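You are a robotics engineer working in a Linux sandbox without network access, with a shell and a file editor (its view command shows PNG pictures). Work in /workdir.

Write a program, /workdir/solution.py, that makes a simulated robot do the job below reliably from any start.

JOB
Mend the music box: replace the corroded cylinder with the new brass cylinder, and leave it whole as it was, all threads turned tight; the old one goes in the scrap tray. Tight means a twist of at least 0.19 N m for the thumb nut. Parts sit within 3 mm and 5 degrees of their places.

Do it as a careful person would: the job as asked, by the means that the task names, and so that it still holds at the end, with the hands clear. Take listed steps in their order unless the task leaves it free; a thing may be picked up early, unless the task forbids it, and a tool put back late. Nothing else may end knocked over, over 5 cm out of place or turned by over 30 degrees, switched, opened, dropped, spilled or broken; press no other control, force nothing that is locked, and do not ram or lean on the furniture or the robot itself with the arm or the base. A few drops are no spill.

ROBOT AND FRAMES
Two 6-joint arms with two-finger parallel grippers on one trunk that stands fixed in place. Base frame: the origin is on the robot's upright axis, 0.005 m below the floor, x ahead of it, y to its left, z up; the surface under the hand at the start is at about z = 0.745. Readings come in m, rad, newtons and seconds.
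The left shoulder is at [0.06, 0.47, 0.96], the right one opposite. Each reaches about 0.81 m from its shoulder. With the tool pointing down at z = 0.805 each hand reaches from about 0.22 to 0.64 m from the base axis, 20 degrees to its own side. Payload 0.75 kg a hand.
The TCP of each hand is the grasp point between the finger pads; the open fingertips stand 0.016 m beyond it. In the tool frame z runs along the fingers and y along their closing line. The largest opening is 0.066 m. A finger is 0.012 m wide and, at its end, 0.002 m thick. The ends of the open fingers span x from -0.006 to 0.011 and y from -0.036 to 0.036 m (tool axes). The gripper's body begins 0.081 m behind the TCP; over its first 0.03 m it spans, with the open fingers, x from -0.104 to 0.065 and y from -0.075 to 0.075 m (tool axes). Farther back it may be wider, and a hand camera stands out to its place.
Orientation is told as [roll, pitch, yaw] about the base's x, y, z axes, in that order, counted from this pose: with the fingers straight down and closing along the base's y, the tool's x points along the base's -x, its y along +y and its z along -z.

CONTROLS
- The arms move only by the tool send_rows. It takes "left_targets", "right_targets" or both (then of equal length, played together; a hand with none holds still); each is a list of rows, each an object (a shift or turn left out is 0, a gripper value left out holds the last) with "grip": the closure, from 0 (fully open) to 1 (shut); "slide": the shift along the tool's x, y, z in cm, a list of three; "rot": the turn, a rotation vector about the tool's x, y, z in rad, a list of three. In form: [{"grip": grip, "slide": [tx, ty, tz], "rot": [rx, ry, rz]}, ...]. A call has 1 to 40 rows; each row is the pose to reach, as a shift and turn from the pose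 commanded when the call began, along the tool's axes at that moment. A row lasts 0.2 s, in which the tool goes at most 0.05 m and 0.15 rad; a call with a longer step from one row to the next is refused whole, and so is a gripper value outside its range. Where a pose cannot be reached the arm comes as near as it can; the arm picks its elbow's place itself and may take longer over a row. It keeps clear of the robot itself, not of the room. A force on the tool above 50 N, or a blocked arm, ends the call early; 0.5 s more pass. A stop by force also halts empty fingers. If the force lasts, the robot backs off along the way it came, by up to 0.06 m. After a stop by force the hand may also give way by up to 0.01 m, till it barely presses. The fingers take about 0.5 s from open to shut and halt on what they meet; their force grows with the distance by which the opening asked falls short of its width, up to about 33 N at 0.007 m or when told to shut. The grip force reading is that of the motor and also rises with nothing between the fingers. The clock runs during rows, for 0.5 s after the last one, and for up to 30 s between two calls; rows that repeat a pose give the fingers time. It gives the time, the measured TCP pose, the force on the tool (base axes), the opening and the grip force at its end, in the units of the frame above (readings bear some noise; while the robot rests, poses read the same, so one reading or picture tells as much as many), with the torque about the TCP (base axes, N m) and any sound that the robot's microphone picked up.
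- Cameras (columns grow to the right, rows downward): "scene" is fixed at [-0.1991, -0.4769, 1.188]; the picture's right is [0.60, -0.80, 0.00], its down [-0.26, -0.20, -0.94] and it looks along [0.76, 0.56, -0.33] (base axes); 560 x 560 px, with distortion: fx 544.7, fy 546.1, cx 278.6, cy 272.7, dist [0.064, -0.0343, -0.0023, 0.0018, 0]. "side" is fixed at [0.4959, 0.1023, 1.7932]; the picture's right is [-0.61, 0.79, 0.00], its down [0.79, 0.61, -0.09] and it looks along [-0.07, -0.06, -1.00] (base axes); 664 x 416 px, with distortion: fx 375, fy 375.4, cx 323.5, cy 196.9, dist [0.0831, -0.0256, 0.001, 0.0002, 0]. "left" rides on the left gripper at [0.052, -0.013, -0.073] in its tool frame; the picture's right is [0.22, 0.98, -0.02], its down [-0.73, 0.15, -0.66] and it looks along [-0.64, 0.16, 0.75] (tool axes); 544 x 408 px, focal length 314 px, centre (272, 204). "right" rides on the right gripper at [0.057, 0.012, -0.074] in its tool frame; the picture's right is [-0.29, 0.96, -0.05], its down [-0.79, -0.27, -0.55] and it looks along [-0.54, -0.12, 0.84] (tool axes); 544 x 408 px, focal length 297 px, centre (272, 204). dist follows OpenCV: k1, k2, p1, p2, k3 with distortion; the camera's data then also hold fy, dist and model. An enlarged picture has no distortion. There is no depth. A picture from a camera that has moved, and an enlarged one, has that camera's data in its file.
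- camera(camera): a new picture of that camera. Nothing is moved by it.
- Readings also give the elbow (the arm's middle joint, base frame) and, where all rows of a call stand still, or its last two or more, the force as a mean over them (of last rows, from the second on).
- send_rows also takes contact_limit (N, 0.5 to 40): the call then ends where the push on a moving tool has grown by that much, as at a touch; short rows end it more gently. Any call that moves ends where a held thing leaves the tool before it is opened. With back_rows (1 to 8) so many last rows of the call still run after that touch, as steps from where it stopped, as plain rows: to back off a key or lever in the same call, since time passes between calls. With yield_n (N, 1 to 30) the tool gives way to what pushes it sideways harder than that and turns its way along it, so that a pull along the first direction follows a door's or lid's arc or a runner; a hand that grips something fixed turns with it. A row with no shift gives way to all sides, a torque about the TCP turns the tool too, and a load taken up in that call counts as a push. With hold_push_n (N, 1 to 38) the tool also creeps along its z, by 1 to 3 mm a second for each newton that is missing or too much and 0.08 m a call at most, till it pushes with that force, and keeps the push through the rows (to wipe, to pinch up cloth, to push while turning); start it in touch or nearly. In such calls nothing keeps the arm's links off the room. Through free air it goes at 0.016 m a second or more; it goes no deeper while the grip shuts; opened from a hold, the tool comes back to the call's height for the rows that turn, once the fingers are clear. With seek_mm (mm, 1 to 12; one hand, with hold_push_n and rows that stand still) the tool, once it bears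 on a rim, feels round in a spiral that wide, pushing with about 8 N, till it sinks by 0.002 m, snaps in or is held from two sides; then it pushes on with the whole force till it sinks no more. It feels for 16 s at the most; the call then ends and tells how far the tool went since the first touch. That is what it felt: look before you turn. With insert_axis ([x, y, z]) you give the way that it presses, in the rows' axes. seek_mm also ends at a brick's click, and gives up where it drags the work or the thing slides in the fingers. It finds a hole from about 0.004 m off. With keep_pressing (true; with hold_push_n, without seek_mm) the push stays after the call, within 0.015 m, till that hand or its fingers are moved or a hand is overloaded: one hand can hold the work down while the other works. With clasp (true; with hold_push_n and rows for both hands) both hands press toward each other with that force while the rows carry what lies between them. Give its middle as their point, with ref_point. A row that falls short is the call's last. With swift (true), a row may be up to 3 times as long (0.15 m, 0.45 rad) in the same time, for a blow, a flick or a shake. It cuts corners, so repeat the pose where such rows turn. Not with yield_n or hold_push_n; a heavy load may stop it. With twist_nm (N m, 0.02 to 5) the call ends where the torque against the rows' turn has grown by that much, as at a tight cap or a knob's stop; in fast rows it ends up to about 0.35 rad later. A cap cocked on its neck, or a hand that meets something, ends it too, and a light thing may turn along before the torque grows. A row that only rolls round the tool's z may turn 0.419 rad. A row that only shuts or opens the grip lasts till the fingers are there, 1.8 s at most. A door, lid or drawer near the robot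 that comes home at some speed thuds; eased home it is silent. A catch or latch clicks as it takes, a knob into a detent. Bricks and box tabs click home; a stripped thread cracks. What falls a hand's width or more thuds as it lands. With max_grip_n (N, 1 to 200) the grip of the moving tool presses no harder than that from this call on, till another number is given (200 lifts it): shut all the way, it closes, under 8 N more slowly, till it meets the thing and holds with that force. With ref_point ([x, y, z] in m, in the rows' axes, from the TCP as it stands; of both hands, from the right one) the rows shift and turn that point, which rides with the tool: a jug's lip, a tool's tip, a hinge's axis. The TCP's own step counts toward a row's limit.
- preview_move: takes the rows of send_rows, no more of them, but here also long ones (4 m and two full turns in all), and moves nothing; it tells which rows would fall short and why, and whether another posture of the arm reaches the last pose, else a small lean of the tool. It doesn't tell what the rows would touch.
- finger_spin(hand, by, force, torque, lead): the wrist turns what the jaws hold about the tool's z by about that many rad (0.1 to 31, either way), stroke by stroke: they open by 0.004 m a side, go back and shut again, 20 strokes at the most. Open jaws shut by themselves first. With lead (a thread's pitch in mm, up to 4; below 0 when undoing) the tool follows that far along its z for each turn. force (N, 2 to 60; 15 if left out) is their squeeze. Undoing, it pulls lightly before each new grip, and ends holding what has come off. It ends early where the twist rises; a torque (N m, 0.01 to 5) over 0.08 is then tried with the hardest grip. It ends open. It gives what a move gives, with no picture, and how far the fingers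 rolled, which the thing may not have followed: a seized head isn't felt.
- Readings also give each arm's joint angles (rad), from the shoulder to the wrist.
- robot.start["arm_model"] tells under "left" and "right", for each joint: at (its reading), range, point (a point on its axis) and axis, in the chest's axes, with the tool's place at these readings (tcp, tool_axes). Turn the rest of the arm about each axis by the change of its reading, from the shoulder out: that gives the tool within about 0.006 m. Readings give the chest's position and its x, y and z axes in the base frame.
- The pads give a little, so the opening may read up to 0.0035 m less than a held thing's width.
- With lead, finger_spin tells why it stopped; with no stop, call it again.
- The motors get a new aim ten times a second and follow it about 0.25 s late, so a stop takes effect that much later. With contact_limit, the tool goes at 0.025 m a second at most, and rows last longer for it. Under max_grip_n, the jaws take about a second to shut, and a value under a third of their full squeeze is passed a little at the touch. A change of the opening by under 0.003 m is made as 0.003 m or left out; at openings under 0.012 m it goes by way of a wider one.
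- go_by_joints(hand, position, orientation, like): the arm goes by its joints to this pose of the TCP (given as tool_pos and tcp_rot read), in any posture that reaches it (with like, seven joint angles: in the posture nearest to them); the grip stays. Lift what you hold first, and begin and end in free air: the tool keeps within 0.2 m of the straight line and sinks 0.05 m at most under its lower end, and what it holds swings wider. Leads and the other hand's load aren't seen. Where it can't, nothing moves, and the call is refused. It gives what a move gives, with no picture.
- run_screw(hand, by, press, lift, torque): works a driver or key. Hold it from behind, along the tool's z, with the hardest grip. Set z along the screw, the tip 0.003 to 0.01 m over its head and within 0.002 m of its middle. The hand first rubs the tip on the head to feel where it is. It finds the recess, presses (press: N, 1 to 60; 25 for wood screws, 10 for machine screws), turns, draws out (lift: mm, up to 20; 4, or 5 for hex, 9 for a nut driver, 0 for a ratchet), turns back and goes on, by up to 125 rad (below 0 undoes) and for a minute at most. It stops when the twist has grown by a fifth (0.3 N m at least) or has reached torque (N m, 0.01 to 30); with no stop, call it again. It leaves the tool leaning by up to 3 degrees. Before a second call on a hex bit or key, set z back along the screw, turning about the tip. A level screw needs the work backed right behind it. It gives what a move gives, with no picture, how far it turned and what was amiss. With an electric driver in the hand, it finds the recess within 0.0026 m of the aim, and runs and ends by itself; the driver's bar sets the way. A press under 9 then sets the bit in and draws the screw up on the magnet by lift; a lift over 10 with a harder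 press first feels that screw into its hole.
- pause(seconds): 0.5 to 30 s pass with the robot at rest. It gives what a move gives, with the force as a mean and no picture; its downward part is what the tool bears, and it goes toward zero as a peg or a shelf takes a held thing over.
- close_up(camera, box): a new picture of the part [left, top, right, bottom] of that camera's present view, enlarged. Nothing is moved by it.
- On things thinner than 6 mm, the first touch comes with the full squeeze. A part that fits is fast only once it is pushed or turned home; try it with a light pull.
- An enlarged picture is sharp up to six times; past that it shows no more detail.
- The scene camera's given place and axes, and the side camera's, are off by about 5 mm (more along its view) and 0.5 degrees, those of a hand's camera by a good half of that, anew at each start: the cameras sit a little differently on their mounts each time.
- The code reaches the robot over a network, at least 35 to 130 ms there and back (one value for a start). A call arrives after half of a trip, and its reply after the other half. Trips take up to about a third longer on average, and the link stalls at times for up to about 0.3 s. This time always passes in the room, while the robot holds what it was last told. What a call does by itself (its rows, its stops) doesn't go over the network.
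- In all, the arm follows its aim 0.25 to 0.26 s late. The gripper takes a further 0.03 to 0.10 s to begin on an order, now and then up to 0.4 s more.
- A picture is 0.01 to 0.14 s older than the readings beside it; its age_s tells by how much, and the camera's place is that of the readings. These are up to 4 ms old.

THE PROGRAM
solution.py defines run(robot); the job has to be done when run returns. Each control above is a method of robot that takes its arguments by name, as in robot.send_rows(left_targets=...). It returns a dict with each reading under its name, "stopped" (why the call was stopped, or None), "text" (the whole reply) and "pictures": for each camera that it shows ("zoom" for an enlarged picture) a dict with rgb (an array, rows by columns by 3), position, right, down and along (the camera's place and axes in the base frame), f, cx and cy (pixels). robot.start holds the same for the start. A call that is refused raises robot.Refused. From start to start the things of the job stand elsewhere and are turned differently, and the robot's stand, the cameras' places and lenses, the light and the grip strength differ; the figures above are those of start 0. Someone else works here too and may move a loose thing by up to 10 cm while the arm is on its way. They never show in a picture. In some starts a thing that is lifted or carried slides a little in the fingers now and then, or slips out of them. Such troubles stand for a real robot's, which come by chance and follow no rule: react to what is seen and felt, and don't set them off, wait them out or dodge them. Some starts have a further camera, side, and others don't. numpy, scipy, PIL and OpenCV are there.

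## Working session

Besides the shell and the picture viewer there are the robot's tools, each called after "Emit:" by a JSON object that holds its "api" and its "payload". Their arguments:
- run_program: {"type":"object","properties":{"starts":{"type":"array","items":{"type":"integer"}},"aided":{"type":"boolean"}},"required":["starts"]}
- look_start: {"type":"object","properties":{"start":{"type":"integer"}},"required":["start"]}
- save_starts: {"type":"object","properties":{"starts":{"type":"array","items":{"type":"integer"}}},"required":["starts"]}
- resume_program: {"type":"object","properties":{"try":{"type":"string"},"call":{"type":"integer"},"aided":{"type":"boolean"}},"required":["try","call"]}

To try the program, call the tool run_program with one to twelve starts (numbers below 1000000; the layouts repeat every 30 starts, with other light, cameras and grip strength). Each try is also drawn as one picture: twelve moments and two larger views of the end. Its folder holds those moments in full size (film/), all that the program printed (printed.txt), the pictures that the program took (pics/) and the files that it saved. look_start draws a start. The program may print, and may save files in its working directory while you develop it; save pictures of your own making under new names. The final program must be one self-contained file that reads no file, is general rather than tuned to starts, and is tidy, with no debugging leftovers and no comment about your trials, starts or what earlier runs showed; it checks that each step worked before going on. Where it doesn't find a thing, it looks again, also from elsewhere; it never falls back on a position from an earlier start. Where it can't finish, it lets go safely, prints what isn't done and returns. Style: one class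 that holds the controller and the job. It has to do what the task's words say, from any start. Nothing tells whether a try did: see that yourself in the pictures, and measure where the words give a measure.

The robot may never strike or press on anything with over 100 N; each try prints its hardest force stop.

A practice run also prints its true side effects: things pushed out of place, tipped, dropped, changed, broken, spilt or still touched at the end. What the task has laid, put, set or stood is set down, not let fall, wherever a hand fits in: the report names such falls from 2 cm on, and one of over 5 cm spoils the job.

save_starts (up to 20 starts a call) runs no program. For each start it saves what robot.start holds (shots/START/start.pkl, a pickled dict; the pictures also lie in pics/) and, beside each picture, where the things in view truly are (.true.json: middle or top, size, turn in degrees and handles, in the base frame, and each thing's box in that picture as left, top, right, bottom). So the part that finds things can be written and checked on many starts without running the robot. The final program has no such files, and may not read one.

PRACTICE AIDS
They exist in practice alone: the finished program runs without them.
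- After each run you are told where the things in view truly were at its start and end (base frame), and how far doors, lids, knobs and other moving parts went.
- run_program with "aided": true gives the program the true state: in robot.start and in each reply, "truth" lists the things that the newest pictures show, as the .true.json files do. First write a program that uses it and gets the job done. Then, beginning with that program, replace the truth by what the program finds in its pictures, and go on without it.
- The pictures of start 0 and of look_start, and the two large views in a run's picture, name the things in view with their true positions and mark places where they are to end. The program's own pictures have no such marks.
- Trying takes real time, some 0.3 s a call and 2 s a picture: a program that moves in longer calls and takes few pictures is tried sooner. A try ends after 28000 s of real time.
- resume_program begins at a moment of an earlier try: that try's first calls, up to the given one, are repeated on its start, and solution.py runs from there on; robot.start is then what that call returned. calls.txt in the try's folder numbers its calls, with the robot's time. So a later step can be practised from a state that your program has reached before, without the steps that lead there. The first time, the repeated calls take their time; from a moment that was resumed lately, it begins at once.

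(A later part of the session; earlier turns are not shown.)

Emit:
{"api": "run_program", "payload": {"starts": [35,37,40,41,44,45,46,47,48,49], "aided": true}}

```text
start 35: the program ran to its end; ended at 282 s after 130 calls; force stops 0; side effects: none; picture: runs/015_start35/film.png
truly, at the start (base frame, m): music box middle [0.408, -0.18, 0.779], turned -150.0 degrees; brass cylinder middle [0.396, -0.471, 0.768], turned -108.0 degrees; bearing bridge middle [0.418, -0.196, 0.815], turned -150.0 degrees; thumb nut middle [0.484, -0.167, 0.821], turned 62.0 degrees; thumb nut middle [0.36, -0.239, 0.821], turned 67.0 degrees; corroded cylinder middle [0.408, -0.18, 0.801], turned -150.0 degrees; scrap top [0.53, 0.084, 0.738], turned -89.0 degrees; cylinder holder middle [0.396, -0.471, 0.754], turned -108.0 degrees; scrap tray middle [0.53, 0.084, 0.748], turned -89.0 degrees
truly, at the end (base frame, m): music box middle [0.408, -0.18, 0.779], turned -150.0 degrees; brass cylinder middle [0.396, -0.471, 0.768], turned -108.0 degrees; bearing bridge middle [0.418, -0.196, 0.815], turned -150.0 degrees; thumb nut middle [0.484, -0.167, 0.821], turned 62.0 degrees; thumb nut middle [0.36, -0.239, 0.821], turned 67.0 degrees; corroded cylinder middle [0.408, -0.18, 0.801], turned -150.0 degrees; scrap top [0.53, 0.084, 0.738], turned -89.0 degrees
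truly, parts that move: lantern crank turns from 0 (shut) to 360 (open) degrees: -0 at the start, -0 to -0 on the way, -0 at the end
! brass [-6. -2. -6.] -1 40 30
! scrap [  4.  -3. -14.] 0 102 103.0
real 570 s, cpu 108 s, calls 131

start 37: the program ran to its end; ended at 268 s after 126 calls; force stops 0; side effects: none; picture: runs/015_start37/film.png
truly, at the start (base frame, m): music box middle [0.406, 0.007, 0.784], turned -104.0 degrees; brass cylinder middle [0.478, -0.223, 0.774], turned -74.0 degrees; bearing bridge middle [0.423, 0.003, 0.818], turned -104.0 degrees; thumb nut middle [0.446, 0.066, 0.822], turned -104.0 degrees; thumb nut middle [0.415, -0.064, 0.822], turned 167.0 degrees; corroded cylinder middle [0.406, 0.007, 0.805], turned -104.0 degrees; scrap top [0.462, 0.29, 0.746], turned -67.0 degrees; scrap tray middle [0.462, 0.29, 0.757], turned -67.0 degrees; cylinder holder middle [0.478, -0.223, 0.76], turned -74.0 degrees; music box leaflet middle [0.725, 0.267, 0.874], turned -85.0 degrees
truly, at the end (base frame, m): music box middle [0.406, 0.007, 0.784], turned -104.0 degrees; brass cylinder middle [0.478, -0.223, 0.774], turned -74.0 degrees; bearing bridge middle [0.423, 0.003, 0.818], turned -104.0 degrees; thumb nut middle [0.446, 0.066, 0.822], turned -104.0 degrees; thumb nut middle [0.415, -0.064, 0.822], turned 167.0 degrees; corroded cylinder middle [0.406, 0.007, 0.805], turned -104.0 degrees; scrap top [0.462, 0.29, 0.746], turned -67.0 degrees; scrap tray middle [0.462, 0.29, 0.757], turned -67.0 degrees; cylinder holder middle [0.478, -0.223, 0.76], turned -74.0 degrees
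! brass [-3. -2. -1.] -1 40 30
! scrap [  5.  -1. -15.] -1 116 115.0
real 529 s, cpu 102 s, calls 127

start 40: the program ran to its end; ended at 279 s after 131 calls; force stops 0; side effects: none; picture: runs/015_start40/film.png
truly, at the start (base frame, m): music box middle [0.443, -0.147, 0.791], turned -34.0 degrees; brass cylinder middle [0.403, -0.395, 0.779], turned -85.0 degrees; bearing bridge middle [0.454, -0.131, 0.83], turned -34.0 degrees; thumb nut middle [0.396, -0.081, 0.835], turned -1.0 degrees; thumb nut middle [0.522, -0.166, 0.835], turned 126.0 degrees; corroded cylinder middle [0.443, -0.147, 0.815], turned -34.0 degrees; scrap top [0.506, 0.089, 0.747], turned -114.0 degrees; scrap tray middle [0.506, 0.089, 0.757], turned -114.0 degrees; cylinder holder middle [0.403, -0.395, 0.764], turned -85.0 degrees
truly, at the end (base frame, m): music box middle [0.443, -0.147, 0.791], turned -34.0 degrees; brass cylinder middle [0.403, -0.395, 0.779], turned -85.0 degrees; bearing bridge middle [0.454, -0.131, 0.83], turned -34.0 degrees; thumb nut middle [0.396, -0.081, 0.835], turned -1.0 degrees; thumb nut middle [0.522, -0.166, 0.835], turned 126.0 degrees; corroded cylinder middle [0.443, -0.147, 0.815], turned -34.0 degrees; scrap top [0.506, 0.089, 0.747], turned -114.0 degrees; scrap tray middle [0.506, 0.089, 0.757], turned -114.0 degrees
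! brass [-3. -0.  0.] 0 40 30
! scrap [  2.   1. -14.] 0 126 127.0
real 566 s, cpu 110 s, calls 132

start 41: the program ran to its end; ended at 270 s after 126 calls; force stops 0; side effects: none; picture: runs/015_start41/film.png
truly, at the start (base frame, m): music box middle [0.427, -0.01, 0.794], turned -65.0 degrees; brass cylinder middle [0.327, -0.273, 0.782], turned -110.0 degrees; bearing bridge middle [0.444, -0.002, 0.832], turned -65.0 degrees; thumb nut middle [0.421, 0.069, 0.836], turned -65.0 degrees; thumb nut middle [0.484, -0.065, 0.836], turned 92.0 degrees; corroded cylinder middle [0.427, -0.01, 0.817], turned -65.0 degrees; scrap top [0.389, 0.269, 0.751], turned -85.0 degrees; cylinder holder middle [0.327, -0.273, 0.767], turned -110.0 degrees; scrap tray middle [0.389, 0.269, 0.762], turned -85.0 degrees; music box leaflet middle [0.676, 0.007, 0.879], turned -96.0 degrees
truly, at the end (base frame, m): music box middle [0.427, -0.01, 0.794], turned -65.0 degrees; brass cylinder middle [0.327, -0.273, 0.782], turned -110.0 degrees; bearing bridge middle [0.444, -0.002, 0.832], turned -65.0 degrees; thumb nut middle [0.421, 0.069, 0.836], turned -65.0 degrees; thumb nut middle [0.484, -0.065, 0.836], turned 92.0 degrees; corroded cylinder middle [0.427, -0.01, 0.817], turned -65.0 degrees; scrap top [0.389, 0.269, 0.751], turned -85.0 degrees; scrap tray middle [0.389, 0.269, 0.762], turned -85.0 degrees; cylinder holder middle [0.327, -0.273, 0.767], turned -110.0 degrees
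truly, parts that move: lantern crank turns from 0 (shut) to 360 (open) degrees: -0 at the start, -0 to -0 on the way, -0 at the end
! brass [1. 2. 2.] 0 41 30
! scrap [  1.  -0. -15.] 0 98 97.0
real 528 s, cpu 99 s, calls 127

start 44: the program ran to its end; ended at 280 s after 131 calls; force stops 0; side effects: none; picture: runs/015_start44/film.png
truly, at the start (base frame, m): music box middle [0.48, -0.104, 0.778], turned -84.0 degrees; brass cylinder middle [0.418, -0.345, 0.766], turned -89.0 degrees; bearing bridge middle [0.499, -0.102, 0.814], turned -84.0 degrees; thumb nut middle [0.5, -0.029, 0.819], turned -113.0 degrees; thumb nut middle [0.515, -0.172, 0.818], turned -84.0 degrees; corroded cylinder middle [0.48, -0.104, 0.8], turned -84.0 degrees; scrap top [0.578, 0.182, 0.736], turned -99.0 degrees; cylinder holder middle [0.418, -0.345, 0.752], turned -89.0 degrees; scrap tray middle [0.578, 0.182, 0.746], turned -99.0 degrees
truly, at the end (base frame, m): music box middle [0.48, -0.104, 0.778], turned -84.0 degrees; brass cylinder middle [0.418, -0.345, 0.766], turned -89.0 degrees; bearing bridge middle [0.499, -0.102, 0.814], turned -84.0 degrees; thumb nut middle [0.5, -0.029, 0.819], turned -113.0 degrees; thumb nut middle [0.515, -0.172, 0.818], turned -84.0 degrees; corroded cylinder middle [0.48, -0.104, 0.8], turned -84.0 degrees; scrap top [0.578, 0.182, 0.736], turned -99.0 degrees
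! brass [-5.  1.  2.] -1 40 30
! scrap [  4.  -5. -14.] 0 109 109.0
real 557 s, cpu 107 s, calls 132

start 45: the program ran to its end; ended at 271 s after 128 calls; force stops 0; side effects: none; picture: runs/015_start45/film.png
truly, at the start (base frame, m): music box middle [0.351, -0.124, 0.794], turned -91.0 degrees; brass cylinder middle [0.341, -0.396, 0.782], turned -104.0 degrees; bearing bridge middle [0.37, -0.124, 0.831], turned -91.0 degrees; thumb nut middle [0.38, -0.051, 0.837], turned -49.0 degrees; thumb nut middle [0.377, -0.199, 0.837], turned 137.0 degrees; corroded cylinder middle [0.351, -0.124, 0.817], turned -91.0 degrees; scrap top [0.375, 0.172, 0.751], turned -86.0 degrees; cylinder holder middle [0.341, -0.396, 0.767], turned -104.0 degrees; scrap tray middle [0.375, 0.172, 0.76], turned -86.0 degrees; music box leaflet middle [0.696, 0.061, 0.88], turned -72.0 degrees
truly, at the end (base frame, m): music box middle [0.351, -0.124, 0.794], turned -91.0 degrees; brass cylinder middle [0.341, -0.396, 0.782], turned -104.0 degrees; bearing bridge middle [0.37, -0.124, 0.831], turned -91.0 degrees; thumb nut middle [0.38, -0.051, 0.837], turned -49.0 degrees; thumb nut middle [0.377, -0.199, 0.837], turned 137.0 degrees; corroded cylinder middle [0.351, -0.124, 0.817], turned -91.0 degrees; scrap top [0.375, 0.172, 0.751], turned -86.0 degrees; scrap tray middle [0.375, 0.172, 0.76], turned -86.0 degrees
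! brass [-2.  1. -8.] 0 40 30
! scrap [  6.  -1. -13.] 0 122 121.0
real 548 s, cpu 99 s, calls 129

start 46: the program ran to its end; ended at 273 s after 126 calls; force stops 0; side effects: none; picture: runs/015_start46/film.png
truly, at the start (base frame, m): music box middle [0.435, -0.007, 0.779], turned -79.0 degrees; brass cylinder middle [0.461, -0.266, 0.768], turned -76.0 degrees; bearing bridge middle [0.454, -0.003, 0.817], turned -79.0 degrees; thumb nut middle [0.449, 0.072, 0.821], turned -79.0 degrees; thumb nut middle [0.476, -0.074, 0.821], turned -79.0 degrees; corroded cylinder middle [0.435, -0.007, 0.802], turned -79.0 degrees; scrap top [0.453, 0.266, 0.736], turned -87.0 degrees; scrap tray middle [0.453, 0.266, 0.745], turned -87.0 degrees; cylinder holder middle [0.462, -0.266, 0.752], turned -76.0 degrees
truly, at the end (base frame, m): music box middle [0.435, -0.007, 0.779], turned -79.0 degrees; brass cylinder middle [0.461, -0.266, 0.768], turned -76.0 degrees; bearing bridge middle [0.454, -0.003, 0.817], turned -79.0 degrees; thumb nut middle [0.449, 0.072, 0.821], turned -79.0 degrees; thumb nut middle [0.476, -0.074, 0.821], turned -79.0 degrees; corroded cylinder middle [0.435, -0.007, 0.802], turned -79.0 degrees; scrap top [0.453, 0.266, 0.736], turned -87.0 degrees; scrap tray middle [0.453, 0.266, 0.745], turned -87.0 degrees
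truly, parts that move: lantern crank turns from 0 (shut) to 360 (open) degrees: -0 at the start, -0 to -0 on the way, -0 at the end
! brass [5. 1. 3.] 0 40 30
! scrap [ -5.  -6. -13.] 0 105 110.0
real 546 s, cpu 101 s, calls 127

start 47: the program ran to its end; ended at 277 s after 129 calls; force stops 0; side effects: none; picture: runs/015_start47/film.png
truly, at the start (base frame, m): music box middle [0.465, -0.079, 0.789], turned -78.0 degrees; brass cylinder middle [0.458, -0.349, 0.778], turned -77.0 degrees; bearing bridge middle [0.484, -0.075, 0.828], turned -78.0 degrees; thumb nut middle [0.477, 0.001, 0.832], turned -78.0 degrees; thumb nut middle [0.508, -0.148, 0.832], turned 0.0 degrees; corroded cylinder middle [0.465, -0.079, 0.813], turned -78.0 degrees; scrap top [0.462, 0.218, 0.745], turned -109.0 degrees; cylinder holder middle [0.458, -0.349, 0.762], turned -77.0 degrees; scrap tray middle [0.462, 0.218, 0.755], turned -109.0 degrees
truly, at the end (base frame, m): music box middle [0.465, -0.079, 0.789], turned -78.0 degrees; brass cylinder middle [0.458, -0.349, 0.778], turned -77.0 degrees; bearing bridge middle [0.484, -0.075, 0.828], turned -78.0 degrees; thumb nut middle [0.477, 0.001, 0.832], turned -78.0 degrees; thumb nut middle [0.508, -0.148, 0.832], turned 0.0 degrees; corroded cylinder middle [0.465, -0.079, 0.813], turned -78.0 degrees; scrap top [0.462, 0.218, 0.745], turned -109.0 degrees; scrap tray middle [0.462, 0.218, 0.755], turned -109.0 degrees
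truly, parts that move: lantern crank turns from 0 (shut) to 360 (open) degrees: -0 at the start, -0 to -0 on the way, -0 at the end; lantern switch turns from 0 (shut) to 24 (open) degrees: -0 at the start, -0 to -0 on the way, -0 at the end
! brass [-1.  3.  1.] 1 40 30
! scrap [ -0.   2. -13.] 1 107 103.0
real 539 s, cpu 105 s, calls 130

start 48: the program ran to its end; ended at 263 s after 126 calls; force stops 0; side effects: none; picture: runs/015_start48/film.png
truly, at the start (base frame, m): music box middle [0.419, 0.152, 0.793], turned -75.0 degrees; brass cylinder middle [0.4, -0.132, 0.782], turned -86.0 degrees; bearing bridge middle [0.436, 0.157, 0.828], turned -75.0 degrees; thumb nut middle [0.426, 0.227, 0.832], turned -75.0 degrees; thumb nut middle [0.463, 0.091, 0.832], turned -75.0 degrees; corroded cylinder middle [0.419, 0.152, 0.815], turned -75.0 degrees; scrap top [0.333, 0.406, 0.752], turned -100.0 degrees; cylinder holder middle [0.4, -0.132, 0.768], turned -86.0 degrees; scrap tray middle [0.333, 0.406, 0.762], turned -100.0 degrees; music box leaflet middle [0.699, 0.255, 0.881], turned -86.0 degrees
truly, at the end (base frame, m): music box middle [0.419, 0.152, 0.793], turned -75.0 degrees; brass cylinder middle [0.4, -0.132, 0.782], turned -86.0 degrees; bearing bridge middle [0.436, 0.157, 0.828], turned -75.0 degrees; thumb nut middle [0.426, 0.227, 0.832], turned -75.0 degrees; thumb nut middle [0.463, 0.091, 0.832], turned -75.0 degrees; corroded cylinder middle [0.419, 0.152, 0.815], turned -75.0 degrees; scrap top [0.333, 0.406, 0.752], turned -100.0 degrees; scrap tray middle [0.333, 0.406, 0.762], turned -100.0 degrees; cylinder holder middle [0.4, -0.132, 0.768], turned -86.0 degrees
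truly, parts that move: lantern crank turns from 0 (shut) to 360 (open) degrees: -0 at the start, -0 to -0 on the way, -0 at the end
! brass [-1. -3. -6.] 0 41 30
! scrap [  2.  -8. -14.] -1 101 109.0
real 511 s, cpu 98 s, calls 127

start 49: the program ran to its end; ended at 264 s after 124 calls; force stops 0; side effects: none; picture: runs/015_start49/film.png
truly, at the start (base frame, m): music box middle [0.398, 0.133, 0.793], turned -61.0 degrees; brass cylinder middle [0.474, -0.137, 0.782], turned -62.0 degrees; bearing bridge middle [0.415, 0.142, 0.83], turned -61.0 degrees; thumb nut middle [0.387, 0.21, 0.835], turned 47.0 degrees; thumb nut middle [0.458, 0.082, 0.836], turned 122.0 degrees; corroded cylinder middle [0.399, 0.133, 0.816], turned -61.0 degrees; scrap top [0.291, 0.391, 0.75], turned -89.0 degrees; scrap tray middle [0.291, 0.391, 0.76], turned -89.0 degrees; cylinder holder middle [0.474, -0.137, 0.767], turned -62.0 degrees; music box leaflet middle [0.678, 0.433, 0.879], turned -72.0 degrees
truly, at the end (base frame, m): music box middle [0.398, 0.133, 0.793], turned -61.0 degrees; brass cylinder middle [0.474, -0.137, 0.782], turned -62.0 degrees; bearing bridge middle [0.415, 0.142, 0.83], turned -61.0 degrees; thumb nut middle [0.387, 0.21, 0.835], turned 47.0 degrees; thumb nut middle [0.458, 0.082, 0.836], turned 122.0 degrees; corroded cylinder middle [0.399, 0.133, 0.816], turned -61.0 degrees; scrap top [0.291, 0.391, 0.75], turned -89.0 degrees; scrap tray middle [0.291, 0.391, 0.76], turned -89.0 degrees; cylinder holder middle [0.474, -0.137, 0.767], turned -62.0 degrees; music box leaflet middle [0.678, 0.433, 0.879], turned -72.0 degrees
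! brass [ 3.  2. -0.] 0 40 30
! scrap [ -2.  -2. -13.] 0 117 115.0
real 530 s, cpu 96 s, calls 125
```

```bash
cd /workdir && ls && wc -l src/*.py && cat mk.sh devlog.py
```

```text
__pycache__
an1.py
an2.py
ba.py
cams.py
core.py
devlog.py
e1.py
e10.py
e11.py
e2.py
e3.py
e4.py
e5.py
e6.py
e7.py
e8.py
e9.py
ed.py
f1.py
f2.pkl
f2.py
f3.pkl
f3.py
f4.pkl
f4.py
fb.pkl
fb.py
g1.py
g2.py
g3.py
he.py
he2.py
jl.py
kin.py
lay.py
lay2.py
ld.py
lib0.py
lib1.py
mk.sh
mock.py
mock2.py
mod0.py
mont.py
ov.py
pics
plot.py
reach.py
rect.py
runs
shots
solution.py
src
src_ctx4
start0
t1.py
t10.py
t2.py
t3.py
t4.py
t5.py
t6.py
t7.py
t8.py
t9.py
tbl.py
tc.py
tri.py
v
vis0.py
  224 src/a_geom.py
  319 src/b_vision.py
  953 src/c_ctrl.py
 1496 total
#!/bin/bash
# mk.sh [extra files]: build solution.py (dev build: with extras + devlog)
cd /workdir; cat src/[a-z]_*.py > core.py
if [ $# -gt 0 ]; then cat core.py "$@" > solution.py; else cp core.py solution.py; fi
python3 -m py_compile solution.py

import pickle as _pk, time as _tm, traceback as _tb
class _Rec:
    """development only: records every call"""
    def __init__(s, robot):
        s._r = robot; s.start = robot.start; s.Refused = robot.Refused
        s.log = [('start', {}, s._slim(robot.start), 0)]
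    def _slim(s, r):
        d = {k: v for k, v in r.items() if k != 'pictures'}
        d['pictures'] = {c: {k: v for k, v in p.items() if k != 'rgb'} for c, p in r['pictures'].items()}
        return d
    def __getattr__(s, n):
        def f(**kw):
            t = _tm.time()
            try:
                r = getattr(s._r, n)(**kw)
            except s.Refused as e:
                s.log.append((n, kw, {'refused': str(e), 'pictures': {}}, 0)); print('REFUSED', n, e); raise
            s.log.append((n, kw, s._slim(r), _tm.time() - t))
            if n == 'camera' and r.get('truth'):
                print('   T', ' '.join('%s(%d,%d,%d y%d t%d)' % (t['name'][:5], *np.round(np.array(t['centre']) * 1e3), t['yaw'], t['tilt']) for t in r['truth'] if t['name'][:5] in _WATCH and 'centre' in t and 'leaflet' not in t['name']))
            extra = [l for l in r['text'].split('\n') if l and not l.startswith(('t:', 'left_', 'right_', 'chest', 'left joints', 'right joints'))]
            if extra and n not in ('camera', 'close_up'): print('   TEXT', len(s.log) - 1, extra)
            return r
        return f
_WATCH = ['music', 'thumb', 'beari', 'corro', 'brass']
np.set_printoptions(precision=4, suppress=True, linewidth=200)
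def F(e):
    return '[%.1f %.1f %.1f|%.1f %.1f %.1f]' % (*e[:3] * 1e3, *np.degrees(e[3:]))
_DUMP = []
def dump(view, name, solids, guess, match):
    if not hasattr(view, 'i'): view.i = len(_REC[0].log) - 1
    _DUMP.append(dict(i=view.i, name=name, solids=solids, guess=guess, place=match.place, share=match.share, amount=match.amount, mount=view.mount, opening=view.opening, blockers=view.blockers, cam=view.place, palette=view.palette.copy()))
def dump_map(j, views):
    _DUMP.append(dict(i=-1, name='map', bare=j.bare, pale=j.pale, est=j.estimate.copy(), sur=j.surroundings(), views=[(v.place, v.mount, v.opening) for v in views], at=len(_REC[0].log), palette=j.palette.copy(), mounts=[a.mount for a in j.arms]))
_REC = []
_run = run
def run(robot):
    rec = _Rec(robot); _REC.append(rec); t = _tm.time(); c = _tm.process_time()
    import io, contextlib
    buf = io.StringIO()
    try:
        with contextlib.redirect_stdout(buf):
            _run(rec)
    except Exception:
        buf.write(_tb.format_exc()); print(_tb.format_exc()[-500:])
    finally:
        open('out.txt', 'w').write(buf.getvalue())
        print('\n'.join(l for l in buf.getvalue().split('\n') if l.startswith(('!', 'Not done', 'Trouble')))[-900:])
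        _pk.dump(rec.log, open('log.pkl', 'wb')); _pk.dump(_DUMP, open('dump.pkl', 'wb'))
        print('real %.0f s, cpu %.0f s, calls %d' % (_tm.time() - t, _tm.process_time() - c, len(rec.log)))
```

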